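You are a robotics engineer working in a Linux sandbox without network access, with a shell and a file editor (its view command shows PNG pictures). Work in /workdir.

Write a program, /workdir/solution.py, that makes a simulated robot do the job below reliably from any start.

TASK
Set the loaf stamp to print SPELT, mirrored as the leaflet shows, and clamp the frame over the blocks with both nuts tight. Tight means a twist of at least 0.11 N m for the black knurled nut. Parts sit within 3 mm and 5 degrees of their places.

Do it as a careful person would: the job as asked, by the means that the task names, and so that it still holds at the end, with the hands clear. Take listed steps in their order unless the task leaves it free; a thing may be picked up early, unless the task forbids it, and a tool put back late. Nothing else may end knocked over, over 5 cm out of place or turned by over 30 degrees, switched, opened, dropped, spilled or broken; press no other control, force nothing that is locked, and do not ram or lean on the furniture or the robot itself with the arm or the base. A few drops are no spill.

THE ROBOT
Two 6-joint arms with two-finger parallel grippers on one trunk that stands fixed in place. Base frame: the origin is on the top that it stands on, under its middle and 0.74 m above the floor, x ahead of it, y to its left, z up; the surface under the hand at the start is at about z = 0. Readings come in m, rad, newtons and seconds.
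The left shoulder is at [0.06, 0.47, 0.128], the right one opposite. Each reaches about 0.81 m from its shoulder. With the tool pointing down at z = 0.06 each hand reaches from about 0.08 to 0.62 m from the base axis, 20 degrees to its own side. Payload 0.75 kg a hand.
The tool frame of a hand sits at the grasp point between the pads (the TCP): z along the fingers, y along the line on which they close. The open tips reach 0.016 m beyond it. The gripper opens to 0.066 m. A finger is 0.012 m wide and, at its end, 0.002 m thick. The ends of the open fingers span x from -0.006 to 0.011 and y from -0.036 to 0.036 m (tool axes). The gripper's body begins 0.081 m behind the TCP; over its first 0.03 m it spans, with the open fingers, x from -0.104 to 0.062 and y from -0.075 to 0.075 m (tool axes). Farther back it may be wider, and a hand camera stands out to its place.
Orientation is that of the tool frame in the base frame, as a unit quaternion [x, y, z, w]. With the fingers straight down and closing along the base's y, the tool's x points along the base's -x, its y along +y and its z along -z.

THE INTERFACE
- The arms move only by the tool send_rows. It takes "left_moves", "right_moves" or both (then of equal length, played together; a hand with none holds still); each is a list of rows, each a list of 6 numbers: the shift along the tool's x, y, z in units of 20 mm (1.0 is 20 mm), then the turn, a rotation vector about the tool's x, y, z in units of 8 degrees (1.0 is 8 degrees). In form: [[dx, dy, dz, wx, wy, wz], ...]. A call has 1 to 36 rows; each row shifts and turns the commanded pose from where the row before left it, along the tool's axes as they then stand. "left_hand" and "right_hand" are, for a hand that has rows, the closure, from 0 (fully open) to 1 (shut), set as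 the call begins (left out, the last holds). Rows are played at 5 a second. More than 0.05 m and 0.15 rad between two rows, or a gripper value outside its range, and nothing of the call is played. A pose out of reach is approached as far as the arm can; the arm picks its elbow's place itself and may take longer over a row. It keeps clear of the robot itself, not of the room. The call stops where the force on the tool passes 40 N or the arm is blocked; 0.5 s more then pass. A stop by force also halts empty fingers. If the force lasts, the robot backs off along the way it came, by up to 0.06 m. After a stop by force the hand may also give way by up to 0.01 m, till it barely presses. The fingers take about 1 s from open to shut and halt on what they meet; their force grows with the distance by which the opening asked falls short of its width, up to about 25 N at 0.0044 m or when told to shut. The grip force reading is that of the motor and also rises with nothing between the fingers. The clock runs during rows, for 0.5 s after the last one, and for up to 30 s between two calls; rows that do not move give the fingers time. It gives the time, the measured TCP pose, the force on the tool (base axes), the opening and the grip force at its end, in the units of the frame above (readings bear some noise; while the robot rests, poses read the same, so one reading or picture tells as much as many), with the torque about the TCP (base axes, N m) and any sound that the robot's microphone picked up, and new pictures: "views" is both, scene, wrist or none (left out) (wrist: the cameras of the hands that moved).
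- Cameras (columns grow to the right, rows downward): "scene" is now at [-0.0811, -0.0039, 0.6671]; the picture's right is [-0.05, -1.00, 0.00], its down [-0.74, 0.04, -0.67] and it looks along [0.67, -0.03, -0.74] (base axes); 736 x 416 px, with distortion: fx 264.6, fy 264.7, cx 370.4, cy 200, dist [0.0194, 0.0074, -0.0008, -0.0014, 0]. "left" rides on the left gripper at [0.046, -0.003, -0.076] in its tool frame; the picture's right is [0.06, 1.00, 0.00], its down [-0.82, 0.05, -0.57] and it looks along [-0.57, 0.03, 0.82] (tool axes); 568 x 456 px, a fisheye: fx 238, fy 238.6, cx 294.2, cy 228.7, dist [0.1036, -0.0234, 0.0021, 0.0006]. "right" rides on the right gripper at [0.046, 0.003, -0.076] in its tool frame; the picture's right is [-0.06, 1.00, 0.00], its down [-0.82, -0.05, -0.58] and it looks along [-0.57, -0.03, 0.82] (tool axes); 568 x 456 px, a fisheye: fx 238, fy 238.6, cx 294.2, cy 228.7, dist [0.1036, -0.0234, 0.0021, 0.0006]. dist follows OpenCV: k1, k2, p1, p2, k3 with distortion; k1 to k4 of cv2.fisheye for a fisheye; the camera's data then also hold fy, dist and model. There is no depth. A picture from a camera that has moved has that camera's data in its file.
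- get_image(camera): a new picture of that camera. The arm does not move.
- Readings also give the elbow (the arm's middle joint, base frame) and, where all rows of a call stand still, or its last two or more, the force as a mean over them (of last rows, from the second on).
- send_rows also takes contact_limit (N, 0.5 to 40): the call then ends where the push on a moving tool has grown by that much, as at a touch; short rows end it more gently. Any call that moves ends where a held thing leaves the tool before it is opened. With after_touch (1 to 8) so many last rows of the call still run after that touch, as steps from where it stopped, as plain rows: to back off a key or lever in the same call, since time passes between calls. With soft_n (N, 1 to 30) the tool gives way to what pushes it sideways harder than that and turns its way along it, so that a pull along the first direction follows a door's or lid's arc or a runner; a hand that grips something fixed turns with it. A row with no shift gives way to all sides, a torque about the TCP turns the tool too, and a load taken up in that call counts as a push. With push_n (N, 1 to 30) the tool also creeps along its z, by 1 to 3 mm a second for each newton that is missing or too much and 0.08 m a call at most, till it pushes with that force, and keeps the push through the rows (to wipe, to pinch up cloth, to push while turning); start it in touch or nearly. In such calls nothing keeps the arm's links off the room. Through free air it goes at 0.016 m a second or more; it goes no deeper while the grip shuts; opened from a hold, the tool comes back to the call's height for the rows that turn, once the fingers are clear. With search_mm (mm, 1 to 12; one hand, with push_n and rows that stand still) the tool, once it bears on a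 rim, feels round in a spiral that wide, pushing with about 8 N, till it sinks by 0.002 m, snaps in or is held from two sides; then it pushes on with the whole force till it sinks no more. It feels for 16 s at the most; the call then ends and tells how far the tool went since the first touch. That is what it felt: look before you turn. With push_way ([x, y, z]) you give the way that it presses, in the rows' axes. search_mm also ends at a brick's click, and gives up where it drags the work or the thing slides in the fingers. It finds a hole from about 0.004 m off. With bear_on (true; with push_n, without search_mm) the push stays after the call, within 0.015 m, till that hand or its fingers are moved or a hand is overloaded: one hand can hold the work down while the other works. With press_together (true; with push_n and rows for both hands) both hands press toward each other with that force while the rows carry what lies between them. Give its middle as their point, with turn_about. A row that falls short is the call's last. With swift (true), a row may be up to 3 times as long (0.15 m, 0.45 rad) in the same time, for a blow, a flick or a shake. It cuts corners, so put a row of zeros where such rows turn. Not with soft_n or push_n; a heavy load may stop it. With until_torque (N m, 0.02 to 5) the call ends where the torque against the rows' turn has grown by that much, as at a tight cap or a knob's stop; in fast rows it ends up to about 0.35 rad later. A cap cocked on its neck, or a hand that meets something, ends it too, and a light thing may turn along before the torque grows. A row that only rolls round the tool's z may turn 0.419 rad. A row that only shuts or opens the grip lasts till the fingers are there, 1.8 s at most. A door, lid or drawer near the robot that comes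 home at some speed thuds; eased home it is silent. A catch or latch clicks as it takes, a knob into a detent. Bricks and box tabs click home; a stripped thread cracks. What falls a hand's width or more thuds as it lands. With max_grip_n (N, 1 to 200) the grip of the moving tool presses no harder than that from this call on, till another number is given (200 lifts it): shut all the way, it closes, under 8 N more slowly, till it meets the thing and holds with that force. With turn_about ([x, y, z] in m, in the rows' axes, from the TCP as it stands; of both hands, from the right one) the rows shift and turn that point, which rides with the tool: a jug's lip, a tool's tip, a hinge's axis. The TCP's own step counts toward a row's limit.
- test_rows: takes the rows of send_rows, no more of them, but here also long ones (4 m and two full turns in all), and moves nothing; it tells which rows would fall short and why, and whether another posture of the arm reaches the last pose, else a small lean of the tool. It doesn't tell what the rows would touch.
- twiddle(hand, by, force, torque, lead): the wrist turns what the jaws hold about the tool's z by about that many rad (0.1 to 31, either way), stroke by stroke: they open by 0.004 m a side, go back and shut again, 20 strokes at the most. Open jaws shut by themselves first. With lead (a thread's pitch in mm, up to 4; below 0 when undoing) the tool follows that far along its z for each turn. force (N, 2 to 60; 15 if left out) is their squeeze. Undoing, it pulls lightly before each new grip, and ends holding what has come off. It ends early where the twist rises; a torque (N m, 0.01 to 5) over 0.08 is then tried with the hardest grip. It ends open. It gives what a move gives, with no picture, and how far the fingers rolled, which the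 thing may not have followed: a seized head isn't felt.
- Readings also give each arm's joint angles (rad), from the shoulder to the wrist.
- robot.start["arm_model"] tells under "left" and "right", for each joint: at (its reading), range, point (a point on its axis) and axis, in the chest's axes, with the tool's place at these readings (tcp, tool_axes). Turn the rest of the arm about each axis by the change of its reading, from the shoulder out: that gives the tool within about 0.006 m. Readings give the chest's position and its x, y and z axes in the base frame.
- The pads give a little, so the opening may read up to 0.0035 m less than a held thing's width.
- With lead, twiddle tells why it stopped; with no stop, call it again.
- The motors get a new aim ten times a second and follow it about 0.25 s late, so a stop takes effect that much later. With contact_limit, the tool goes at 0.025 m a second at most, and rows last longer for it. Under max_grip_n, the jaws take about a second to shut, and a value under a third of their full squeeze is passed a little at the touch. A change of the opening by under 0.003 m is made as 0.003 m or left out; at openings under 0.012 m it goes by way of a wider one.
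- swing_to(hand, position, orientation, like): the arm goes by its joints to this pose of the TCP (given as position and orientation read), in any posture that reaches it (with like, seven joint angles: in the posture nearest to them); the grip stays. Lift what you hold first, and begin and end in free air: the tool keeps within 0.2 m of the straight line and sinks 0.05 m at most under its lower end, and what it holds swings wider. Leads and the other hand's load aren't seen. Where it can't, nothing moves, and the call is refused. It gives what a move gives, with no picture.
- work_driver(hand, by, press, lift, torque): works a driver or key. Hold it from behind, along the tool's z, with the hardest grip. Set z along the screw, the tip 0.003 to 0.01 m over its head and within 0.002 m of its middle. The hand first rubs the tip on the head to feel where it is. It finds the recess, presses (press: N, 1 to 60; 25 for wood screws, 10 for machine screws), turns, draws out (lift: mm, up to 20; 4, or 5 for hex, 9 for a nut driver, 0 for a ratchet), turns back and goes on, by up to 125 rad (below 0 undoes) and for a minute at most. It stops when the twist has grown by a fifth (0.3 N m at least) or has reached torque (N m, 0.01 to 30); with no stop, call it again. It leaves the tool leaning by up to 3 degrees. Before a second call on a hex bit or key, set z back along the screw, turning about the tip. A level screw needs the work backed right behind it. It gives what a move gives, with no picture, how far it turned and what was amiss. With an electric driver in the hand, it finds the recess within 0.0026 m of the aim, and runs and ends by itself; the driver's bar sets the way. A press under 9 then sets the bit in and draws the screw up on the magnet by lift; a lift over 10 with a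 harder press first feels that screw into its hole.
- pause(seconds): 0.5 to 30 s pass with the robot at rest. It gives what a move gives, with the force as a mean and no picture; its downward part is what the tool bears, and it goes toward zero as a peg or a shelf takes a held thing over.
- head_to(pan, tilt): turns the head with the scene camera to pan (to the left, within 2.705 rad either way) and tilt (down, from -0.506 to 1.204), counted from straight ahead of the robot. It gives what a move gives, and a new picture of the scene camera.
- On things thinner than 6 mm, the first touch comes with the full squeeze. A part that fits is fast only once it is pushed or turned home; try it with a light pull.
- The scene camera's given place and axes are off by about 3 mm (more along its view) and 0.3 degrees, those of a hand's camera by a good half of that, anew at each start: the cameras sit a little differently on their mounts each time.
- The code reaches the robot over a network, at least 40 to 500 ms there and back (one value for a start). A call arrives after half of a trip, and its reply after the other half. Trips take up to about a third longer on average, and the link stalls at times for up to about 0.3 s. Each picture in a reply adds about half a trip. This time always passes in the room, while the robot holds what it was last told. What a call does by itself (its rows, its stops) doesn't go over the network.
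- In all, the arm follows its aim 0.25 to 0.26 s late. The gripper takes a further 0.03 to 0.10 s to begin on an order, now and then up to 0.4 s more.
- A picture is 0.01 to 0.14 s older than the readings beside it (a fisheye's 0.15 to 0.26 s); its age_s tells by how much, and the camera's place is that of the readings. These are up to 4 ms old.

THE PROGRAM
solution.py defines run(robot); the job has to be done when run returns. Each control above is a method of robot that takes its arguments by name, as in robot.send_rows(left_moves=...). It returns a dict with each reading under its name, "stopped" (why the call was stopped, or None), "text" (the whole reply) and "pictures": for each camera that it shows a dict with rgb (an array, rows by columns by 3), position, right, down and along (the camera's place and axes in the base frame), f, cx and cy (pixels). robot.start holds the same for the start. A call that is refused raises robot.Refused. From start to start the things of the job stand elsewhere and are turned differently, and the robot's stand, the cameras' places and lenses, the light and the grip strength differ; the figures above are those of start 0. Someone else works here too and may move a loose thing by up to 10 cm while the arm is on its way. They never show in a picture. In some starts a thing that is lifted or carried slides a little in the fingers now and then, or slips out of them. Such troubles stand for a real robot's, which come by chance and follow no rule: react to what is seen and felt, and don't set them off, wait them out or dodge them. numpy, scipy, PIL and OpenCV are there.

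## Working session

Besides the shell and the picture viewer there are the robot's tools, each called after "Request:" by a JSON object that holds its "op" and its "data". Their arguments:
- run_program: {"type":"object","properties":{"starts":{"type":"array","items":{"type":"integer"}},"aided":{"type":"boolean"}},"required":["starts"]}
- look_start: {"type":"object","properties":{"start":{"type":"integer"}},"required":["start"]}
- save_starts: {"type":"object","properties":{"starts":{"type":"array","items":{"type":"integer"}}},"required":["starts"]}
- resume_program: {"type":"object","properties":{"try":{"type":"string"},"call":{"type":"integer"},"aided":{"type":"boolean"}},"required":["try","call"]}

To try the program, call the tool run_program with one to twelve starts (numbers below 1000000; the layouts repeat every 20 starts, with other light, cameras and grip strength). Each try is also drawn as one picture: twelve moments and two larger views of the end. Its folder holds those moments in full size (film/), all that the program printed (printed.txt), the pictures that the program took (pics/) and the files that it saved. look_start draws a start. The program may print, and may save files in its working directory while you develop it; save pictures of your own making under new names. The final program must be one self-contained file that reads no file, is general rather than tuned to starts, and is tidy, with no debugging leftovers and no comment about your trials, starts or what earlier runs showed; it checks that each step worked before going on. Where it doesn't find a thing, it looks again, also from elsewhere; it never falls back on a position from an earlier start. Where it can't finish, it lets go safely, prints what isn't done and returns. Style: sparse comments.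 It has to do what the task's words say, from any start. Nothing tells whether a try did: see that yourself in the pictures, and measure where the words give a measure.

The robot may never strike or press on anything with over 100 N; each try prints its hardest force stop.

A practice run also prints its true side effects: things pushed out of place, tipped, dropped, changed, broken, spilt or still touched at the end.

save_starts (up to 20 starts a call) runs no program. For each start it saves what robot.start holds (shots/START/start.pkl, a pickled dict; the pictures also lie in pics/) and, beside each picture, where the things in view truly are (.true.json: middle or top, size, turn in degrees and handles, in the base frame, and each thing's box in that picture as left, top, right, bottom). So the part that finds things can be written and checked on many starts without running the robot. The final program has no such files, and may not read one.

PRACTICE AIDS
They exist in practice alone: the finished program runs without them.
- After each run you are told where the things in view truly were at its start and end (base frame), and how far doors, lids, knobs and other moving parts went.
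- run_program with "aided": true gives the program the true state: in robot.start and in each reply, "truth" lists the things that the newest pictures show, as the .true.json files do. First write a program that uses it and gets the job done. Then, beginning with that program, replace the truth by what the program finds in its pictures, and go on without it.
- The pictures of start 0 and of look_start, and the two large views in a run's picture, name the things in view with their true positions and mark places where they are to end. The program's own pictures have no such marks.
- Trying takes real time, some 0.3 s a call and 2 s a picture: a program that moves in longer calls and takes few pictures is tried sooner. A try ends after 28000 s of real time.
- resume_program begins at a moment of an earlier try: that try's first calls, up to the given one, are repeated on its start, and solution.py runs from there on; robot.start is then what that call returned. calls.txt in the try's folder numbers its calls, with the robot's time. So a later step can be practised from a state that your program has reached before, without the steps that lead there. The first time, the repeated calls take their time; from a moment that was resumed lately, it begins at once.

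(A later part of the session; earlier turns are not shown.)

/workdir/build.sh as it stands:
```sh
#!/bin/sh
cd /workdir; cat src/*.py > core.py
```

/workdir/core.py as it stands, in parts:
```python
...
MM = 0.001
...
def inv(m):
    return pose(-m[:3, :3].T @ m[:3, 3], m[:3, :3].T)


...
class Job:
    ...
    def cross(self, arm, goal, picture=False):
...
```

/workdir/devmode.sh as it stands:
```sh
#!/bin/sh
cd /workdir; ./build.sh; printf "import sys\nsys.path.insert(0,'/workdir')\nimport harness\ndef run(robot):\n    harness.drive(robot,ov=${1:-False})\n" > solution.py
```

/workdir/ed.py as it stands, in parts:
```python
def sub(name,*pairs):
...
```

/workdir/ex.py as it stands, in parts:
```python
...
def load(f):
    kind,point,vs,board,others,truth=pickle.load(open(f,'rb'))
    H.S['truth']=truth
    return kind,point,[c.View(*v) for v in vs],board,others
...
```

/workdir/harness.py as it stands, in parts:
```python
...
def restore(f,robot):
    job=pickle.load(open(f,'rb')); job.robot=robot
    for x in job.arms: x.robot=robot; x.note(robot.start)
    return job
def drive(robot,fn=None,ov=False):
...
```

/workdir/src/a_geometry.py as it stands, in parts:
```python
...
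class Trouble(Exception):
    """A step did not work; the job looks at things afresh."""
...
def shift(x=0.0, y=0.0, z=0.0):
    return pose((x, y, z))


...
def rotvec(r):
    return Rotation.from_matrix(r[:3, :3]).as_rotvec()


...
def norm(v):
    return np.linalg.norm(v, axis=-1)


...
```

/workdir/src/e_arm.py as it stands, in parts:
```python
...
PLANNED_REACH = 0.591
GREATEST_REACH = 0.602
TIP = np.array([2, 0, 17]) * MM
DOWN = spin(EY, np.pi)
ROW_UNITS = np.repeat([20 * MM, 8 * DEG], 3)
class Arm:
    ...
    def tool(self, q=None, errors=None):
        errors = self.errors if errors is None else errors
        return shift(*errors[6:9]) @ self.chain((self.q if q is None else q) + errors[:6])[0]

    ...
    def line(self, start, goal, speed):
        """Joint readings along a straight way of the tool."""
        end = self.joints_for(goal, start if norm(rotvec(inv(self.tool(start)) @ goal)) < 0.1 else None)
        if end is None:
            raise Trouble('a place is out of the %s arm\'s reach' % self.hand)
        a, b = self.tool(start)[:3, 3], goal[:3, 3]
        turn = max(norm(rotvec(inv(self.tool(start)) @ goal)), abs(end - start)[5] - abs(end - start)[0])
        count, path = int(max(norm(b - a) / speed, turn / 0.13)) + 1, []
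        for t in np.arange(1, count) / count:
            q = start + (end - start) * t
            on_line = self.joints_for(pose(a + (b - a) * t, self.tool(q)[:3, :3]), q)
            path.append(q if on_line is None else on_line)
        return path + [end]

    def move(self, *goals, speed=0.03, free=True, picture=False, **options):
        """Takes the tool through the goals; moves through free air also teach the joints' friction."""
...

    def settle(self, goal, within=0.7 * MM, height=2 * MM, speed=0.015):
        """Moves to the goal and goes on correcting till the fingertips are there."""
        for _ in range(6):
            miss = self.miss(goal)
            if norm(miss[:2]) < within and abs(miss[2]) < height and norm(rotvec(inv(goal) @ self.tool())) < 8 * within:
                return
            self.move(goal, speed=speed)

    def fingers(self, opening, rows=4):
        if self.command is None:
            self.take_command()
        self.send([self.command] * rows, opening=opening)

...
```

```bash
cd /workdir && cat > e1.py <<'E'
from ed import sub
sub('e_arm.py',
'''        return path + [end]
''',
'''        path = [start] + path + [end]
        return [q for a, b in zip(path, path[1:]) for q in np.linspace(a, b, int(abs(b - a)[1] / SHOULDER_STEP) + 2)[1:]]
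''',
'''GREATEST_REACH = 0.602
''',
'''GREATEST_REACH = 0.602
SHOULDER_STEP = 0.045  # rad a row; any faster, the shoulder trails the elbow and the tool dips
''',
('    def settle(', '    def fingers('),
'''    def settle(self, goal, within=0.7 * MM, height=2 * MM, speed=0.015):
        """Moves to the goal and goes on correcting, with a growing allowance, till the fingertips are there."""
        for slack in 1 + 0.04 * np.arange(10) ** 2:
            miss, turn = self.miss(goal) / slack, norm(rotvec(inv(goal) @ self.tool())) / slack
            if norm(miss[:2]) < within and abs(miss[2]) < height and turn < 8 * within:
                return
            self.move(goal, speed=speed)
        raise Trouble('the %s hand does not get to its place' % self.hand)

''')
E
cat ed.py; PYTHONPATH=. python3 e1.py; grep -n "def settle" -A14 src/e_arm.py
cat > solution.py <<'E'
import sys
sys.path.insert(0,'/workdir')
import harness as H, core as c, numpy as np, pickle
def run(robot):
    st,log=pickle.load(open('/workdir/runs/038_start59/rec.pkl','rb'))
    job=H.restore('/workdir/runs/038_start59/ck/3.pkl',robot)
    arm=job.arms[0]; arm.command=None
    def go(rec):
        arm.robot=rec
        here=arm.tool(); print(here[:3,3])
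        arm.held=True; job.loose=[]
        job.cross(arm,c.shift(-.13,.03,.066)@here)
        print(arm.tool()[:3,3], len(rec.log[-1][1]['left_moves']))
    H.drive(robot,go)
E
./build.sh; ls runs/038_start59/ck
```

```text
def sub(name,*pairs):
    p='/workdir/src/'+name if not name.startswith('/') else name; s=open(p).read()
    for a,b in zip(pairs[::2],pairs[1::2]):
        if isinstance(a,tuple):
            i=s.index(a[0]); j=s.index(a[1],i) if a[1] else len(s); s=s[:i]+b+s[j:]
        else:
            assert s.count(a)==1,(s.count(a),a); s=s.replace(a,b)
    open(p,'w').write(s)
181:    def settle(self, goal, within=0.7 * MM, height=2 * MM, speed=0.015):
182-        """Moves to the goal and goes on correcting, with a growing allowance, till the fingertips are there."""
183-        for slack in 1 + 0.04 * np.arange(10) ** 2:
184-            miss, turn = self.miss(goal) / slack, norm(rotvec(inv(goal) @ self.tool())) / slack
185-            if norm(miss[:2]) < within and abs(miss[2]) < height and turn < 8 * within:
186-                return
187-            self.move(goal, speed=speed)
188-        raise Trouble('the %s hand does not get to its place' % self.hand)
189-
190-    def fingers(self, opening, rows=4):
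191-        if self.command is None:
192-            self.take_command()
193-        self.send([self.command] * rows, opening=opening)
194-
195-    def view(self):
0.pkl
1.pkl
10.pkl
2.pkl
3.pkl
4.pkl
5.pkl
6.pkl
7.pkl
8.pkl
9.pkl
```

Request:
{"op": "resume_program", "data": {"try": "038_start59", "call": 177, "aided": true}}

```text
start 59: the program ran to its end; ended at 548 s after 2 calls; force stops 0; side effects: ls frame is still touched; picture: runs/040_start59/film.png
truly, at the start (base frame, m): walnut stamp stock middle [0.365, 0.07, 0.038], turned -90.0 degrees; letter-p block middle [0.326, 0.257, 0.031], turned -163.0 degrees; wheat-ear block middle [0.475, 0.372, 0.031], turned 166.0 degrees; letter-t block middle [0.397, 0.278, 0.03], turned -113.0 degrees; letter-l block middle [0.317, -0.108, 0.03], turned 65.0 degrees; wheat-ear block middle [0.321, -0.198, 0.031], turned 104.0 degrees; letter-s block middle [0.503, -0.151, 0.031], turned -94.0 degrees; letter-e block middle [0.38, 0.365, 0.03], turned -4.0 degrees; keeper frame middle [0.485, 0.04, 0.016], turned -90.0 degrees; black knurled nut middle [0.475, -0.207, 0.019], turned 166.0 degrees; black knurled nut middle [0.401, -0.299, 0.019], turned -66.0 degrees; letter-y block middle [0.39, -0.13, 0.031], turned -94.0 degrees; loaf stamp board middle [0.37, 0.07, 0.006], turned -90.0 degrees; letter-o block middle [0.31, 0.335, 0.031], turned -93.0 degrees; loaf stamp leaflet middle [0.645, -0.17, 0.133], turned -90.0 degrees
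truly, at the end (base frame, m): walnut stamp stock middle [0.365, 0.07, 0.038], turned -90.0 degrees; letter-p block middle [0.365, 0.041, 0.053], turned -90.0 degrees; wheat-ear block middle [0.365, 0.154, 0.053], turned -90.0 degrees; letter-t block middle [0.365, 0.125, 0.052], turned -90.0 degrees; letter-l block middle [0.365, 0.097, 0.052], turned -90.0 degrees; wheat-ear block middle [0.365, -0.014, 0.053], turned -90.0 degrees; letter-s block middle [0.365, 0.014, 0.053], turned -90.0 degrees; letter-e block middle [0.365, 0.069, 0.052], turned -90.0 degrees; keeper frame middle [0.363, 0.072, 0.079], turned -91.0 degrees; black knurled nut middle [0.475, -0.207, 0.019], turned 166.0 degrees; black knurled nut middle [0.401, -0.299, 0.019], turned -66.0 degrees; loaf stamp board middle [0.37, 0.07, 0.006], turned -90.0 degrees; letter-y block middle [0.39, -0.13, 0.031], turned -94.0 degrees; letter-o block middle [0.31, 0.335, 0.031], turned -93.0 degrees; loaf stamp leaflet middle [0.645, -0.17, 0.133], turned -90.0 degrees; napkin middle [0.548, -0.566, 0.026], its own corners [[0.475, -0.494, 0.001], [0.531, -0.618, 0.001], [0.5, -0.659, 0.01], [0.69, -0.5, 0.003]], 23% lying open
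[0.5 0.  0. ]
    arm,q,way,free=a; S['moves'].append((S['n'],arm.hand,q,arm.q,way,free,arm.bias.copy(),arm.drag.copy(),(arm.tool()[:3,3]-arm.tool(q)[:3,3])*1e3,arm.held.kind if arm.held else None))
                                                                                                                                                   ^^^^^^^^^^^^^
AttributeError: 'bool' object has no attribute 'kind'

calls 2 t 547.9 cpu 0
```

```bash
cd /workdir && ./devmode.sh && cp -r src src_v2f
```

```text
(no output)
```

Request:
{"op": "run_program", "data": {"starts": [59,60,61,62,63,64,65,66,67,68,69,71], "aided": true}}

```text
start 59: the program ran to its end; ended at 1265 s after 406 calls; force stops 0; side effects: none; picture: runs/041_start59/film.png
truly, at the start (base frame, m): walnut stamp stock middle [0.365, 0.07, 0.038], turned -90.0 degrees; letter-p block middle [0.326, 0.257, 0.031], turned -163.0 degrees; wheat-ear block middle [0.475, 0.372, 0.031], turned 166.0 degrees; letter-t block middle [0.397, 0.278, 0.03], turned -113.0 degrees; letter-l block middle [0.317, -0.108, 0.03], turned 65.0 degrees; wheat-ear block middle [0.321, -0.198, 0.031], turned 104.0 degrees; letter-s block middle [0.503, -0.151, 0.031], turned -94.0 degrees; letter-e block middle [0.38, 0.365, 0.03], turned -4.0 degrees; keeper frame middle [0.485, 0.04, 0.016], turned -90.0 degrees; black knurled nut middle [0.475, -0.207, 0.019], turned 166.0 degrees; black knurled nut middle [0.401, -0.299, 0.019], turned -66.0 degrees; letter-y block middle [0.39, -0.13, 0.031], turned -94.0 degrees; loaf stamp board middle [0.37, 0.07, 0.006], turned -90.0 degrees; letter-o block middle [0.31, 0.335, 0.031], turned -93.0 degrees; loaf stamp leaflet middle [0.645, -0.17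, 0.133], turned -90.0 degrees
truly, at the end (base frame, m): walnut stamp stock middle [0.366, 0.07, 0.038], turned -90.0 degrees; letter-p block middle [0.366, 0.042, 0.053], turned -90.0 degrees; wheat-ear block middle [0.366, 0.154, 0.053], turned -90.0 degrees; letter-t block middle [0.366, 0.126, 0.052], turned -90.0 degrees; letter-l block middle [0.366, 0.098, 0.052], turned -90.0 degrees; wheat-ear block middle [0.366, -0.014, 0.053], turned -90.0 degrees; letter-s block middle [0.366, 0.014, 0.053], turned -90.0 degrees; letter-e block middle [0.366, 0.07, 0.052], turned -90.0 degrees; keeper frame middle [0.366, 0.07, 0.048], turned -90.0 degrees; black knurled nut middle [0.365, -0.046, 0.058], turned 148.0 degrees; black knurled nut middle [0.366, 0.186, 0.058], turned -98.0 degrees; letter-o block middle [0.31, 0.335, 0.031], turned -93.0 degrees; letter-y block middle [0.39, -0.13, 0.031], turned -94.0 degrees; loaf stamp board middle [0.37, 0.07, 0.006], turned -90.0 degrees; napkin middle [0.548, -0.566, 0.026], its own corners [[0.475, -0.494, 0.001], [0.531, -0.618, 0.001], [0.5, -0.659, 0.01], [0.69, -0.5, 0.003]], 23% lying open; dark trug handle middle [0.425, 0.69, 0.008], turned -90.0 degrees
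the left arm stopped: stopped in row 16 (left hand): the held thing left the tool; the commanded pose is now the measured one
the frame slipped from the fingers
The stamp is set and clamped.
calls 406 t 1264.7 cpu 73 10:30 9:46 8:62 7:76 6:90 5:99 4:126 3:138 2:177 1:280 0:405

start 60: the program ran to its end; ended at 1491 s after 446 calls; force stops 0; side effects: none; picture: runs/041_start60/film.png
truly, at the start (base frame, m): walnut stamp stock middle [0.365, 0.07, 0.038], turned -90.0 degrees; letter-p block middle [0.324, 0.268, 0.031], turned 93.0 degrees; wheat-ear block middle [0.557, 0.279, 0.025], turned 88.0 degrees; letter-t block middle [0.524, 0.333, 0.03], turned 144.0 degrees; letter-l block middle [0.31, -0.13, 0.03], turned -88.0 degrees; wheat-ear block middle [0.31, -0.195, 0.031], turned 88.0 degrees; letter-s block middle [0.422, -0.228, 0.031], turned 9.0 degrees; letter-e block middle [0.444, 0.222, 0.03], turned 93.0 degrees; keeper frame middle [0.504, 0.057, 0.016], turned -91.0 degrees; black knurled nut middle [0.344, -0.273, 0.019], turned -132.0 degrees; black knurled nut middle [0.449, -0.152, 0.019], turned 109.0 degrees; letter-y block middle [0.39, -0.13, 0.031], turned -94.0 degrees; loaf stamp board middle [0.37, 0.07, 0.006], turned -90.0 degrees; letter-o block middle [0.31, 0.335, 0.031], turned -93.0 degrees; loaf stamp leaflet middle [0.645, -0.17, 0.133], turned -90.0 degrees
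truly, at the end (base frame, m): walnut stamp stock middle [0.367, 0.071, 0.038], turned -90.0 degrees; letter-p block middle [0.367, 0.043, 0.053], turned -90.0 degrees; wheat-ear block middle [0.367, 0.154, 0.053], turned -90.0 degrees; letter-t block middle [0.367, 0.126, 0.052], turned -90.0 degrees; letter-l block middle [0.367, 0.098, 0.052], turned -90.0 degrees; wheat-ear block middle [0.367, -0.014, 0.053], turned -90.0 degrees; letter-s block middle [0.367, 0.015, 0.053], turned 90.0 degrees; letter-e block middle [0.367, 0.071, 0.052], turned -90.0 degrees; keeper frame middle [0.367, 0.07, 0.048], turned -90.0 degrees; black knurled nut middle [0.366, 0.187, 0.058], turned -154.0 degrees; black knurled nut middle [0.367, -0.045, 0.058], turned 94.0 degrees; letter-o block middle [0.31, 0.335, 0.031], turned -93.0 degrees; letter-y block middle [0.39, -0.13, 0.031], turned -94.0 degrees; loaf stamp board middle [0.37, 0.07, 0.006], turned -90.0 degrees; napkin middle [0.548, -0.566, 0.026], its own corners [[0.475, -0.494, 0.001], [0.531, -0.618, 0.001], [0.5, -0.659, 0.01], [0.69, -0.5, 0.003]], 23% lying open; dark trug handle middle [0.425, 0.69, 0.008], turned -90.0 degrees
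the left arm stopped: stopped in row 6 (left hand): the held thing left the tool; the commanded pose is now the measured one
the frame slipped from the fingers
The stamp is set and clamped.
calls 446 t 1490.7 cpu 96 10:30 9:70 8:114 7:128 6:139 5:154 4:180 3:198 2:239 1:340 0:445

start 61: the program ran to its end; ended at 1128 s after 399 calls; force stops 0; side effects: none; picture: runs/041_start61/film.png
truly, at the start (base frame, m): walnut stamp stock middle [0.365, 0.07, 0.038], turned -90.0 degrees; letter-p block middle [0.329, 0.276, 0.031], turned 24.0 degrees; wheat-ear block middle [0.445, 0.24, 0.031], turned -41.0 degrees; letter-t block middle [0.539, 0.273, 0.03], turned 81.0 degrees; letter-l block middle [0.326, -0.14, 0.03], turned -66.0 degrees; wheat-ear block middle [0.319, -0.239, 0.031], turned -97.0 degrees; letter-s block middle [0.432, -0.238, 0.031], turned -38.0 degrees; letter-e block middle [0.381, 0.387, 0.03], turned 3.0 degrees; keeper frame middle [0.478, 0.071, 0.016], turned 92.0 degrees; black knurled nut middle [0.475, -0.142, 0.019], turned -90.0 degrees; black knurled nut middle [0.487, -0.096, 0.019], turned -172.0 degrees; letter-y block middle [0.39, -0.13, 0.031], turned -94.0 degrees; loaf stamp board middle [0.37, 0.07, 0.006], turned -90.0 degrees; letter-o block middle [0.31, 0.335, 0.031], turned -93.0 degrees; loaf stamp leaflet middle [0.645, -0.17, 0.133], turned -90.0 degrees
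truly, at the end (base frame, m): walnut stamp stock middle [0.364, 0.069, 0.038], turned -91.0 degrees; letter-p block middle [0.364, 0.041, 0.053], turned -91.0 degrees; wheat-ear block middle [0.365, 0.153, 0.053], turned -91.0 degrees; letter-t block middle [0.365, 0.125, 0.052], turned -91.0 degrees; letter-l block middle [0.365, 0.097, 0.052], turned -91.0 degrees; wheat-ear block middle [0.363, -0.015, 0.053], turned -91.0 degrees; letter-s block middle [0.363, 0.013, 0.053], turned -91.0 degrees; letter-e block middle [0.364, 0.069, 0.052], turned -91.0 degrees; keeper frame middle [0.363, 0.07, 0.048], turned 89.0 degrees; black knurled nut middle [0.366, 0.185, 0.058], turned -107.0 degrees; black knurled nut middle [0.362, -0.047, 0.058], turned 166.0 degrees; letter-o block middle [0.31, 0.335, 0.031], turned -93.0 degrees; letter-y block middle [0.39, -0.13, 0.031], turned -94.0 degrees; loaf stamp board middle [0.37, 0.07, 0.006], turned -90.0 degrees; napkin middle [0.548, -0.566, 0.026], its own corners [[0.475, -0.494, 0.001], [0.531, -0.617, 0.001], [0.5, -0.658, 0.01], [0.69, -0.5, 0.003]], 23% lying open; dark trug handle middle [0.425, 0.69, 0.008], turned -90.0 degrees
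The stamp is set and clamped.
calls 399 t 1128.1 cpu 57 10:30 9:45 8:60 7:72 6:90 5:105 4:127 3:152 2:173 1:291 0:398

start 62: the program ran to its end; ended at 1024 s after 336 calls; force stops 0; side effects: none; picture: runs/041_start62/film.png
truly, at the start (base frame, m): walnut stamp stock middle [0.365, 0.07, 0.038], turned -90.0 degrees; letter-p block middle [0.31, 0.27, 0.031], turned -90.0 degrees; wheat-ear block middle [0.516, 0.365, 0.031], turned -67.0 degrees; letter-t block middle [0.442, 0.352, 0.03], turned -73.0 degrees; letter-l block middle [0.31, -0.13, 0.03], turned -88.0 degrees; wheat-ear block middle [0.309, -0.284, 0.031], turned 131.0 degrees; letter-s block middle [0.402, -0.256, 0.031], turned 96.0 degrees; letter-e block middle [0.353, 0.414, 0.03], turned 174.0 degrees; keeper frame middle [0.479, 0.092, 0.016], turned -103.0 degrees; black knurled nut middle [0.439, -0.079, 0.019], turned 12.0 degrees; black knurled nut middle [0.417, -0.191, 0.019], turned 134.0 degrees; letter-y block middle [0.39, -0.13, 0.031], turned -94.0 degrees; loaf stamp board middle [0.37, 0.07, 0.006], turned -90.0 degrees; letter-o block middle [0.31, 0.335, 0.031], turned -93.0 degrees; loaf stamp leaflet middle [0.645, -0.17, 0.133], turned -90.0 degrees
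truly, at the end (base frame, m): walnut stamp stock middle [0.365, 0.069, 0.038], turned -91.0 degrees; letter-p block middle [0.365, 0.041, 0.053], turned -91.0 degrees; wheat-ear block middle [0.366, 0.152, 0.053], turned -91.0 degrees; letter-t block middle [0.365, 0.125, 0.052], turned -91.0 degrees; letter-l block middle [0.365, 0.097, 0.052], turned -91.0 degrees; wheat-ear block middle [0.364, -0.015, 0.053], turned -91.0 degrees; letter-s block middle [0.364, 0.013, 0.053], turned 89.0 degrees; letter-e block middle [0.365, 0.069, 0.052], turned -91.0 degrees; keeper frame middle [0.365, 0.068, 0.048], turned -91.0 degrees; black knurled nut middle [0.363, -0.047, 0.058], turned -36.0 degrees; black knurled nut middle [0.366, 0.185, 0.058], turned 104.0 degrees; letter-o block middle [0.31, 0.335, 0.031], turned -93.0 degrees; letter-y block middle [0.39, -0.13, 0.031], turned -94.0 degrees; loaf stamp board middle [0.37, 0.07, 0.006], turned -90.0 degrees; napkin middle [0.548, -0.566, 0.026], its own corners [[0.475, -0.494, 0.001], [0.531, -0.618, 0.001], [0.5, -0.659, 0.01], [0.69, -0.5, 0.003]], 23% lying open; dark trug handle middle [0.425, 0.69, 0.008], turned -90.0 degrees
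The stamp is set and clamped.
calls 336 t 1024.3 cpu 52 10:28 9:37 8:50 7:62 6:76 5:87 4:107 3:118 2:132 1:233 0:335

start 63: the program ran to its end; ended at 1034 s after 361 calls; force stops 0; side effects: none; picture: runs/041_start63/film.png
truly, at the start (base frame, m): walnut stamp stock middle [0.365, 0.07, 0.038], turned -90.0 degrees; letter-p block middle [0.31, 0.27, 0.031], turned -90.0 degrees; wheat-ear block middle [0.398, 0.241, 0.031], turned 85.0 degrees; letter-t block middle [0.404, 0.363, 0.03], turned 76.0 degrees; letter-l block middle [0.31, -0.13, 0.03], turned -88.0 degrees; wheat-ear block middle [0.318, -0.242, 0.031], turned 170.0 degrees; letter-s block middle [0.418, -0.295, 0.031], turned -25.0 degrees; letter-e block middle [0.441, 0.315, 0.03], turned 84.0 degrees; keeper frame middle [0.49, 0.136, 0.016], turned 96.0 degrees; black knurled nut middle [0.363, -0.185, 0.019], turned 114.0 degrees; black knurled nut middle [0.518, -0.273, 0.019], turned -9.0 degrees; loaf stamp board middle [0.37, 0.07, 0.006], turned -90.0 degrees; letter-y block middle [0.39, -0.13, 0.031], turned -94.0 degrees; letter-o block middle [0.31, 0.335, 0.031], turned -93.0 degrees; loaf stamp leaflet middle [0.645, -0.17, 0.133], turned -90.0 degrees
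truly, at the end (base frame, m): walnut stamp stock middle [0.365, 0.071, 0.038], turned -90.0 degrees; letter-p block middle [0.365, 0.043, 0.053], turned -90.0 degrees; wheat-ear block middle [0.365, 0.155, 0.053], turned -90.0 degrees; letter-t block middle [0.365, 0.127, 0.052], turned -90.0 degrees; letter-l block middle [0.365, 0.099, 0.052], turned -90.0 degrees; wheat-ear block middle [0.365, -0.013, 0.053], turned -90.0 degrees; letter-s block middle [0.365, 0.015, 0.053], turned -90.0 degrees; letter-e block middle [0.365, 0.071, 0.052], turned -90.0 degrees; keeper frame middle [0.365, 0.072, 0.048], turned 90.0 degrees; black knurled nut middle [0.365, -0.045, 0.058], turned 99.0 degrees; black knurled nut middle [0.365, 0.187, 0.058], turned -128.0 degrees; letter-o block middle [0.31, 0.335, 0.031], turned -93.0 degrees; letter-y block middle [0.39, -0.13, 0.031], turned -94.0 degrees; loaf stamp board middle [0.37, 0.07, 0.006], turned -90.0 degrees; napkin middle [0.548, -0.566, 0.026], its own corners [[0.475, -0.494, 0.001], [0.531, -0.617, 0.001], [0.5, -0.658, 0.01], [0.69, -0.5, 0.003]], 23% lying open; dark trug handle middle [0.425, 0.69, 0.008], turned -90.0 degrees
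the fingers missed the nut
The stamp is set and clamped.
calls 361 t 1034.2 cpu 53 10:28 9:40 8:64 7:76 6:91 5:101 4:125 3:138 2:157 1:258 0:360

start 64: the program ran to its end; ended at 1191 s after 375 calls; force stops 0; side effects: none; picture: runs/041_start64/film.png
truly, at the start (base frame, m): walnut stamp stock middle [0.365, 0.07, 0.038], turned -90.0 degrees; letter-p block middle [0.31, 0.27, 0.031], turned -90.0 degrees; wheat-ear block middle [0.493, 0.353, 0.031], turned -4.0 degrees; letter-t block middle [0.377, 0.369, 0.03], turned -97.0 degrees; letter-l block middle [0.326, -0.201, 0.03], turned 178.0 degrees; wheat-ear block middle [0.308, -0.258, 0.031], turned 105.0 degrees; letter-s block middle [0.418, -0.177, 0.031], turned -67.0 degrees; letter-e block middle [0.381, 0.249, 0.03], turned -78.0 degrees; keeper frame middle [0.485, 0.04, 0.016], turned -90.0 degrees; black knurled nut middle [0.395, -0.288, 0.019], turned -7.0 degrees; black knurled nut middle [0.454, -0.227, 0.019], turned 169.0 degrees; loaf stamp board middle [0.37, 0.07, 0.006], turned -90.0 degrees; letter-y block middle [0.39, -0.13, 0.031], turned -94.0 degrees; letter-o block middle [0.31, 0.335, 0.031], turned -93.0 degrees; loaf stamp leaflet middle [0.647, -0.153, 0.133], turned -90.0 degrees
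truly, at the end (base frame, m): walnut stamp stock middle [0.367, 0.071, 0.038], turned -91.0 degrees; letter-p block middle [0.367, 0.042, 0.053], turned -91.0 degrees; wheat-ear block middle [0.369, 0.154, 0.053], turned -91.0 degrees; letter-t block middle [0.368, 0.126, 0.052], turned -91.0 degrees; letter-l block middle [0.368, 0.099, 0.052], turned -91.0 degrees; wheat-ear block middle [0.366, -0.013, 0.053], turned -91.0 degrees; letter-s block middle [0.367, 0.015, 0.053], turned -91.0 degrees; letter-e block middle [0.368, 0.07, 0.052], turned -91.0 degrees; keeper frame middle [0.368, 0.07, 0.048], turned -91.0 degrees; black knurled nut middle [0.369, 0.187, 0.058], turned -41.0 degrees; black knurled nut middle [0.366, -0.045, 0.058], turned 151.0 degrees; letter-o block middle [0.31, 0.335, 0.031], turned -93.0 degrees; letter-y block middle [0.39, -0.13, 0.031], turned -94.0 degrees; loaf stamp board middle [0.37, 0.07, 0.006], turned -90.0 degrees; napkin middle [0.548, -0.566, 0.026], its own corners [[0.475, -0.494, 0.001], [0.531, -0.618, 0.001], [0.5, -0.659, 0.01], [0.69, -0.5, 0.003]], 23% lying open; dark trug handle middle [0.425, 0.69, 0.008], turned -90.0 degrees
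The stamp is set and clamped.
calls 375 t 1190.7 cpu 54 10:28 9:45 8:58 7:70 6:84 5:98 4:127 3:138 2:161 1:267 0:374

start 65: the program ran to its end; ended at 1245 s after 375 calls; force stops 0; side effects: none; picture: runs/041_start65/film.png
truly, at the start (base frame, m): walnut stamp stock middle [0.365, 0.17, 0.038], turned -90.0 degrees; letter-p block middle [0.31, 0.37, 0.031], turned -90.0 degrees; wheat-ear block middle [0.528, 0.308, 0.031], turned -90.0 degrees; letter-t block middle [0.429, 0.442, 0.03], turned 162.0 degrees; letter-l block middle [0.31, -0.03, 0.03], turned -88.0 degrees; wheat-ear block middle [0.324, -0.084, 0.031], turned -8.0 degrees; letter-s block middle [0.354, -0.186, 0.031], turned -105.0 degrees; letter-e block middle [0.431, 0.382, 0.03], turned -146.0 degrees; keeper frame middle [0.485, 0.14, 0.016], turned -90.0 degrees; black knurled nut middle [0.469, -0.202, 0.019], turned -16.0 degrees; black knurled nut middle [0.5, -0.108, 0.019], turned -90.0 degrees; letter-y block middle [0.39, -0.03, 0.031], turned -94.0 degrees; loaf stamp board middle [0.37, 0.17, 0.006], turned -90.0 degrees; letter-o block middle [0.31, 0.435, 0.031], turned -93.0 degrees; loaf stamp leaflet middle [0.649, -0.045, 0.133], turned -90.0 degrees
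truly, at the end (base frame, m): walnut stamp stock middle [0.365, 0.171, 0.038], turned -90.0 degrees; letter-p block middle [0.365, 0.142, 0.053], turned -90.0 degrees; wheat-ear block middle [0.366, 0.254, 0.053], turned -90.0 degrees; letter-t block middle [0.366, 0.226, 0.052], turned -90.0 degrees; letter-l block middle [0.366, 0.198, 0.052], turned -90.0 degrees; wheat-ear block middle [0.365, 0.087, 0.053], turned -90.0 degrees; letter-s block middle [0.365, 0.114, 0.053], turned -91.0 degrees; letter-e block middle [0.365, 0.17, 0.052], turned -90.0 degrees; keeper frame middle [0.365, 0.171, 0.048], turned -90.0 degrees; black knurled nut middle [0.366, 0.287, 0.058], turned -32.0 degrees; black knurled nut middle [0.364, 0.055, 0.058], turned -108.0 degrees; letter-o block middle [0.31, 0.435, 0.031], turned -93.0 degrees; loaf stamp board middle [0.37, 0.17, 0.006], turned -90.0 degrees; napkin middle [0.548, -0.466, 0.026], its own corners [[0.475, -0.394, 0.001], [0.531, -0.518, 0.001], [0.5, -0.559, 0.01], [0.69, -0.4, 0.003]], 23% lying open; letter-y block middle [0.39, -0.03, 0.031], turned -94.0 degrees
The stamp is set and clamped.
calls 375 t 1244.8 cpu 63 10:29 9:41 8:71 7:96 6:108 5:120 4:131 3:144 2:159 1:268 0:374

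start 66: the program ran to its end; ended at 1287 s after 421 calls; force stops 0; side effects: none; picture: runs/041_start66/film.png
truly, at the start (base frame, m): walnut stamp stock middle [0.365, 0.07, 0.038], turned -90.0 degrees; letter-p block middle [0.31, 0.27, 0.031], turned -90.0 degrees; wheat-ear block middle [0.474, 0.215, 0.031], turned 45.0 degrees; letter-t block middle [0.523, 0.341, 0.03], turned -166.0 degrees; letter-l block middle [0.31, -0.13, 0.03], turned -88.0 degrees; wheat-ear block middle [0.323, -0.261, 0.031], turned -143.0 degrees; letter-s block middle [0.368, -0.204, 0.031], turned -132.0 degrees; letter-e block middle [0.527, 0.219, 0.03], turned 177.0 degrees; keeper frame middle [0.485, 0.04, 0.016], turned -90.0 degrees; black knurled nut middle [0.411, -0.299, 0.019], turned -116.0 degrees; black knurled nut middle [0.508, -0.173, 0.019], turned 171.0 degrees; loaf stamp board middle [0.37, 0.07, 0.006], turned -90.0 degrees; letter-y block middle [0.39, -0.13, 0.031], turned -94.0 degrees; letter-o block middle [0.31, 0.335, 0.031], turned -93.0 degrees; loaf stamp leaflet middle [0.645, -0.17, 0.133], turned -90.0 degrees
truly, at the end (base frame, m): walnut stamp stock middle [0.365, 0.071, 0.038], turned -90.0 degrees; letter-p block middle [0.365, 0.043, 0.053], turned -90.0 degrees; wheat-ear block middle [0.365, 0.154, 0.053], turned -90.0 degrees; letter-t block middle [0.365, 0.126, 0.052], turned -90.0 degrees; letter-l block middle [0.365, 0.098, 0.052], turned -91.0 degrees; wheat-ear block middle [0.365, -0.013, 0.053], turned -90.0 degrees; letter-s block middle [0.365, 0.015, 0.053], turned -90.0 degrees; letter-e block middle [0.365, 0.071, 0.052], turned -90.0 degrees; keeper frame middle [0.366, 0.071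, 0.048], turned -90.0 degrees; black knurled nut middle [0.365, 0.187, 0.058], turned -132.0 degrees; black knurled nut middle [0.364, -0.045, 0.058], turned 112.0 degrees; letter-o block middle [0.31, 0.335, 0.031], turned -93.0 degrees; letter-y block middle [0.39, -0.13, 0.031], turned -94.0 degrees; loaf stamp board middle [0.37, 0.07, 0.006], turned -90.0 degrees; napkin middle [0.548, -0.566, 0.026], its own corners [[0.475, -0.494, 0.001], [0.531, -0.617, 0.001], [0.5, -0.658, 0.01], [0.69, -0.5, 0.003]], 23% lying open; dark trug handle middle [0.425, 0.69, 0.008], turned -90.0 degrees
the block in the hand is not made out
the block is not where it was
the block in the hand is not made out
The stamp is set and clamped.
calls 421 t 1287.0 cpu 58 10:30 9:42 8:59 7:111 6:125 5:137 4:162 3:191 2:212 1:318 0:420

start 67: the program ran to its end; ended at 1182 s after 360 calls; force stops 0; side effects: none; picture: runs/041_start67/film.png
truly, at the start (base frame, m): walnut stamp stock middle [0.365, 0.07, 0.038], turned -90.0 degrees; letter-p block middle [0.31, 0.27, 0.031], turned -90.0 degrees; wheat-ear block middle [0.435, 0.246, 0.031], turned -168.0 degrees; letter-t block middle [0.509, 0.287, 0.03], turned 122.0 degrees; letter-l block middle [0.31, -0.13, 0.03], turned -88.0 degrees; wheat-ear block middle [0.329, -0.198, 0.031], turned -169.0 degrees; letter-s block middle [0.443, -0.189, 0.031], turned -27.0 degrees; letter-e block middle [0.483, 0.381, 0.03], turned -140.0 degrees; keeper frame middle [0.485, 0.04, 0.016], turned -90.0 degrees; black knurled nut middle [0.385, -0.277, 0.019], turned 148.0 degrees; black knurled nut middle [0.44, -0.292, 0.019], turned 97.0 degrees; letter-y block middle [0.39, -0.13, 0.031], turned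 -94.0 degrees; loaf stamp board middle [0.37, 0.07, 0.006], turned -90.0 degrees; letter-o block middle [0.31, 0.335, 0.031], turned -93.0 degrees; loaf stamp leaflet middle [0.648, -0.171, 0.133], turned -90.0 degrees
truly, at the end (base frame, m): walnut stamp stock middle [0.365, 0.07, 0.038], turned -90.0 degrees; letter-p block middle [0.365, 0.041, 0.053], turned -90.0 degrees; wheat-ear block middle [0.366, 0.153, 0.053], turned -90.0 degrees; letter-t block middle [0.366, 0.125, 0.052], turned -90.0 degrees; letter-l block middle [0.366, 0.097, 0.052], turned -90.0 degrees; wheat-ear block middle [0.364, -0.014, 0.053], turned -90.0 degrees; letter-s block middle [0.365, 0.014, 0.053], turned -90.0 degrees; letter-e block middle [0.365, 0.069, 0.052], turned -90.0 degrees; keeper frame middle [0.365, 0.069, 0.048], turned -90.0 degrees; black knurled nut middle [0.365, -0.046, 0.058], turned 128.0 degrees; black knurled nut middle [0.366, 0.186, 0.058], turned 79.0 degrees; letter-o block middle [0.31, 0.335, 0.031], turned -93.0 degrees; letter-y block middle [0.39, -0.13, 0.031], turned -94.0 degrees; loaf stamp board middle [0.37, 0.07, 0.006], turned -90.0 degrees; napkin middle [0.548, -0.566, 0.026], its own corners [[0.475, -0.494, 0.001], [0.531, -0.617, 0.001], [0.5, -0.658, 0.01], [0.69, -0.5, 0.003]], 23% lying open; dark trug handle middle [0.425, 0.69, 0.008], turned -90.0 degrees
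the left arm stopped: stopped in row 5 (left hand): the held thing left the tool; the commanded pose is now the measured one
the frame slipped from the fingers
The stamp is set and clamped.
calls 360 t 1181.6 cpu 71 10:30 9:43 8:56 7:68 6:82 5:93 4:115 3:129 2:162 1:259 0:359

start 68: the program ran to its end; ended at 1037 s after 348 calls; force stops 0; side effects: none; picture: runs/041_start68/film.png
truly, at the start (base frame, m): walnut stamp stock middle [0.365, 0.12, 0.038], turned -90.0 degrees; letter-p block middle [0.322, 0.296, 0.031], turned 78.0 degrees; wheat-ear block middle [0.511, 0.344, 0.031], turned -21.0 degrees; letter-t block middle [0.448, 0.303, 0.03], turned 118.0 degrees; letter-l block middle [0.31, -0.08, 0.03], turned -88.0 degrees; wheat-ear block middle [0.322, -0.234, 0.031], turned 132.0 degrees; letter-s block middle [0.492, -0.194, 0.031], turned 44.0 degrees; letter-e block middle [0.382, 0.442, 0.03], turned -114.0 degrees; keeper frame middle [0.478, 0.129, 0.016], turned 84.0 degrees; black knurled nut middle [0.497, -0.089, 0.019], turned -176.0 degrees; black knurled nut middle [0.402, -0.226, 0.019], turned 73.0 degrees; letter-y block middle [0.39, -0.08, 0.031], turned -94.0 degrees; loaf stamp board middle [0.37, 0.12, 0.006], turned -90.0 degrees; letter-o block middle [0.31, 0.385, 0.031], turned -93.0 degrees; loaf stamp leaflet middle [0.646, -0.108, 0.133], turned -90.0 degrees
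truly, at the end (base frame, m): walnut stamp stock middle [0.365, 0.121, 0.038], turned -90.0 degrees; letter-p block middle [0.365, 0.093, 0.053], turned -90.0 degrees; wheat-ear block middle [0.366, 0.205, 0.053], turned -90.0 degrees; letter-t block middle [0.366, 0.177, 0.052], turned -90.0 degrees; letter-l block middle [0.366, 0.149, 0.052], turned -90.0 degrees; wheat-ear block middle [0.365, 0.037, 0.053], turned -90.0 degrees; letter-s block middle [0.365, 0.065, 0.053], turned 90.0 degrees; letter-e block middle [0.365, 0.121, 0.052], turned -90.0 degrees; keeper frame middle [0.365, 0.121, 0.048], turned 90.0 degrees; black knurled nut middle [0.365, 0.005, 0.058], turned 167.0 degrees; black knurled nut middle [0.365, 0.237, 0.058], turned 56.0 degrees; letter-o block middle [0.31, 0.385, 0.031], turned -93.0 degrees; loaf stamp board middle [0.37, 0.12, 0.006], turned -90.0 degrees; napkin middle [0.548, -0.516, 0.026], its own corners [[0.475, -0.444, 0.001], [0.531, -0.568, 0.001], [0.5, -0.609, 0.01], [0.69, -0.45, 0.003]], 23% lying open; letter-y block middle [0.39, -0.08, 0.031], turned -94.0 degrees; dark trug handle middle [0.425, 0.74, 0.008], turned -90.0 degrees
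The stamp is set and clamped.
calls 348 t 1036.6 cpu 51 10:30 9:41 8:56 7:68 6:84 5:94 4:107 3:119 2:136 1:249 0:347

start 69: the program ran to its end; ended at 1112 s after 357 calls; force stops 0; side effects: none; picture: runs/041_start69/film.png
truly, at the start (base frame, m): walnut stamp stock middle [0.365, 0.07, 0.038], turned -90.0 degrees; letter-p block middle [0.31, 0.27, 0.031], turned -90.0 degrees; wheat-ear block middle [0.434, 0.254, 0.031], turned 155.0 degrees; letter-t block middle [0.524, 0.261, 0.03], turned 21.0 degrees; letter-l block middle [0.31, -0.13, 0.03], turned -88.0 degrees; wheat-ear block middle [0.313, -0.286, 0.031], turned -164.0 degrees; letter-s block middle [0.359, -0.262, 0.031], turned -168.0 degrees; letter-e block middle [0.38, 0.393, 0.03], turned -17.0 degrees; keeper frame middle [0.485, 0.04, 0.016], turned -90.0 degrees; black knurled nut middle [0.403, -0.184, 0.019], turned -55.0 degrees; black knurled nut middle [0.514, -0.229, 0.019], turned 148.0 degrees; letter-y block middle [0.39, -0.13, 0.031], turned -94.0 degrees; loaf stamp board middle [0.37, 0.07, 0.006], turned -90.0 degrees; letter-o block middle [0.31, 0.335, 0.031], turned -93.0 degrees; loaf stamp leaflet middle [0.645, -0.17, 0.133], turned -90.0 degrees
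truly, at the end (base frame, m): walnut stamp stock middle [0.364, 0.07, 0.038], turned -91.0 degrees; letter-p block middle [0.363, 0.042, 0.053], turned -91.0 degrees; wheat-ear block middle [0.365, 0.153, 0.053], turned -91.0 degrees; letter-t block middle [0.364, 0.125, 0.052], turned -91.0 degrees; letter-l block middle [0.364, 0.097, 0.052], turned -91.0 degrees; wheat-ear block middle [0.363, -0.014, 0.053], turned -91.0 degrees; letter-s block middle [0.363, 0.014, 0.053], turned -91.0 degrees; letter-e block middle [0.363, 0.07, 0.052], turned -91.0 degrees; keeper frame middle [0.363, 0.07, 0.048], turned -91.0 degrees; black knurled nut middle [0.362, -0.046, 0.058], turned -74.0 degrees; black knurled nut middle [0.365, 0.186, 0.058], turned 132.0 degrees; letter-o block middle [0.31, 0.335, 0.031], turned -93.0 degrees; letter-y block middle [0.39, -0.13, 0.031], turned -94.0 degrees; loaf stamp board middle [0.37, 0.07, 0.006], turned -90.0 degrees; napkin middle [0.548, -0.566, 0.026], its own corners [[0.475, -0.494, 0.001], [0.531, -0.617, 0.001], [0.5, -0.658, 0.01], [0.69, -0.5, 0.003]], 23% lying open; dark trug handle middle [0.425, 0.69, 0.008], turned -90.0 degrees
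The stamp is set and clamped.
calls 357 t 1112.0 cpu 52 10:30 9:43 8:54 7:66 6:80 5:94 4:117 3:128 2:145 1:249 0:356

start 71: the program ran to its end; ended at 1460 s after 406 calls; force stops 0; side effects: none; picture: runs/041_start71/film.png
truly, at the start (base frame, m): walnut stamp stock middle [0.365, 0.07, 0.038], turned -90.0 degrees; letter-p block middle [0.31, 0.27, 0.031], turned -90.0 degrees; wheat-ear block middle [0.379, 0.397, 0.031], turned 178.0 degrees; letter-t block middle [0.58, 0.231, 0.017], turned -98.0 degrees; letter-l block middle [0.327, -0.284, 0.03], turned 39.0 degrees; wheat-ear block middle [0.325, -0.113, 0.031], turned 39.0 degrees; letter-s block middle [0.362, -0.168, 0.031], turned 90.0 degrees; letter-e block middle [0.464, 0.388, 0.03], turned -46.0 degrees; keeper frame middle [0.485, 0.04, 0.016], turned -90.0 degrees; black knurled nut middle [0.47, -0.271, 0.019], turned 93.0 degrees; black knurled nut middle [0.441, -0.196, 0.019], turned -11.0 degrees; loaf stamp board middle [0.37, 0.07, 0.006], turned -90.0 degrees; letter-y block middle [0.39, -0.13, 0.031], turned -94.0 degrees; letter-o block middle [0.31, 0.335, 0.031], turned -93.0 degrees; loaf stamp leaflet middle [0.645, -0.17, 0.133], turned -90.0 degrees
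truly, at the end (base frame, m): walnut stamp stock middle [0.364, 0.071, 0.038], turned -90.0 degrees; letter-p block middle [0.364, 0.043, 0.053], turned -90.0 degrees; wheat-ear block middle [0.364, 0.155, 0.053], turned -90.0 degrees; letter-t block middle [0.364, 0.127, 0.052], turned -90.0 degrees; letter-l block middle [0.364, 0.099, 0.052], turned -90.0 degrees; wheat-ear block middle [0.363, -0.013, 0.053], turned -90.0 degrees; letter-s block middle [0.364, 0.015, 0.053], turned 90.0 degrees; letter-e block middle [0.364, 0.071, 0.052], turned -90.0 degrees; keeper frame middle [0.364, 0.071, 0.048], turned -90.0 degrees; black knurled nut middle [0.365, 0.187, 0.058], turned 78.0 degrees; black knurled nut middle [0.363, -0.045, 0.058], turned -45.0 degrees; letter-o block middle [0.31, 0.335, 0.031], turned -93.0 degrees; letter-y block middle [0.39, -0.13, 0.031], turned -94.0 degrees; loaf stamp board middle [0.37, 0.07, 0.006], turned -90.0 degrees; napkin middle [0.548, -0.566, 0.026], its own corners [[0.475, -0.494, 0.001], [0.531, -0.618, 0.001], [0.5, -0.659, 0.01], [0.69, -0.5, 0.003]], 23% lying open; dark trug handle middle [0.425, 0.69, 0.008], turned -90.0 degrees
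the block is not where it was
The stamp is set and clamped.
calls 406 t 1460.1 cpu 102 10:30 9:44 8:58 7:71 6:86 5:96 4:121 3:195 2:212 1:306 0:405
```

```bash
cd /workdir && for s in 59 60 67; do grep -B4 -A1 "held thing left" runs/041_start$s/log.txt | cut -c1-170; echo; done; grep -n "not made out" -B7 runs/041_start66/log.txt | cut -c1-190; ls runs/041_start66/ov; cat slips.py
```

```text
[139]   SEATED -2 [-0.4 -0.2 -0.5][-0.7  0.7  0.5]
[139] PLAN frame None at [486.  42.  11.] left turn 180 lean 15 cost 0.0 to [365.  72.  44.] final
[140]   see frame None 0.84  True keeper fra d[ 1.3  3.9 -0.3] yaw -0.1 tilt 0.9/0
[145]   grip w 53.6 miss [ 0.3 -0.5  2.4]
[146] PRINT the left arm stopped: stopped in row 16 (left hand): the held thing left the tool; the commanded pose is now the measured one
[146] PRINT the frame slipped from the fingers

[199]   SEATED -2 [ 0.1  0.2 -0.3][-0.6  0.3 -0. ]
[199] PLAN frame None at [507.  56.  11.] left turn 180 lean 15 cost 0.0 to [368.  71.  44.] final
[200]   see frame None 0.90  True keeper fra d[3.5 0.2 0.2] yaw 0.1 tilt 0.8/0
[204]   grip w 53.6 miss [-0.1  0.5  0.5]
[205] PRINT the left arm stopped: stopped in row 6 (left hand): the held thing left the tool; the commanded pose is now the measured one
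[205] PRINT the frame slipped from the fingers

[130]   SEATED -2 [-0.4 -0.5 -0.5][-1.1  0.2  0.2]
[130] PLAN frame None at [487.  38.  11.] left turn 180 lean 20 cost 0.0 to [367.  68.  44.] final
[131]   see frame None 0.83  True keeper fra d[ 2.3 -1.4 -0.4] yaw 0.5 tilt 0.6/0
[134]   grip w 53.6 miss [ 0.  -0.2  1.1]
[135] PRINT the left arm stopped: stopped in row 5 (left hand): the held thing left the tool; the commanded pose is now the measured one
[135] PRINT the frame slipped from the fingers

73-[67]   held 0.84 like 0.84 [-0.5  0.4  0.5][-0.4 -1.  -0.2] letter-s b d[-0.7 -1.3 -0.7] yaw -0.3 tilt 1.4/0
74-[67]   stock 0.88 189 [-0.3  0.4 -1.1][-0.3  0.3  0. ] walnut sta d[-0.1 -0.6 -1.1] yaw -0.1 tilt 0.4/0
75-[69]   held 0.89 like 0.84 [ 1.1 -0.2 -0.3][-0.3 -1.2  0.2] letter-s b d[ 0.3 -0.7 -0.8] yaw 0.1 tilt 1.4/1
76-[69]   stock 0.84 225 [ 0.3 -0.3 -1.2][-0.2  0.3 -0. ] walnut sta d[-0.4 -0.9 -1.2] yaw -0.1 tilt 0.4/0
77-[76]   hover [-0.9 -0.4 10.9][ 0.1  0.  -0.1] F [-3.7, -6.8, -1.9]
78-[77]   hover [ 3.9 -0.1  4.6][-0.6 -1.1  0.2] F [7.8, 13.0, 7.1]
79-[79]   held 0.24 like -0.08 [-3.7  0.3  1.6][ 0.2  3.6 -0. ] letter-s b d[-0.7 -3.5 -1.1] yaw -0.1 tilt 3.8/20
80:[79] PRINT the block in the hand is not made out
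--
142-[162]   see block L 0.88 like 0.93 True letter-l b d[ 0.4 -0.5  0.4] yaw -0.4 tilt 1.7/0
143-[162]   SEATED -1 [0.7 0.3 0.1][ 0.  -1.2 -0.3]
144-[162] checkpoint 4
145-[162] PLAN block T at [523. 343.  11.] left turn 0 lean 0 cost 0.0 to [365. 127.  34.] final
146-[163]   see block T 0.85 like 0.94 True letter-t b d[-1.5  2.3 -0.9] yaw -0.7 tilt 0.8/0
147-[168]   grip w 29.0 miss [ 1.3 -0.2  0. ]
148-[169]   held 0.41 like 0.46 [ -1.4  -0.2 -11.2][ 0.3  2.7 -0. ] letter-t b d[0.  0.4 3.1] yaw 0.7 tilt 2.6/1
149:[169] PRINT the block in the hand is not made out
079_held.jpg
087_see.jpg
169_held.jpg
205_side.jpg
342_see.jpg
import glob,pickle,re,sys,numpy as np
for d in sorted(glob.glob('runs/*/')):
    if d[5:8]<(sys.argv[1] if len(sys.argv)>1 else '000'): continue
    try: L=open(d+'log.txt').read() 
    except: L=''
    try: st,log=pickle.load(open(d+'rec.pkl','rb'))
    except Exception as e: continue
    for i,(n,kw,r) in enumerate(log):
        if isinstance(r,tuple) or not r.get('stopped') or 'left the tool' not in r['stopped']: continue
        h='left' if 'left_moves' in kw else 'right'
        j=i-1
        while j>0 and not (log[j][1].get(h+'_hand',0)>.9): j-=1
        print(d[5:-1],i+1,r['stopped'][:18],'of',len(kw[h+'_moves']),'calls since grip',i-j,'dt %.1f'%(r['t']-log[j][2]['t']),'w %.0f'%(log[j][2][h+'_width']*1e3),'from',log[j][2][h+'_position'],'at',r[h+'_position'])
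```

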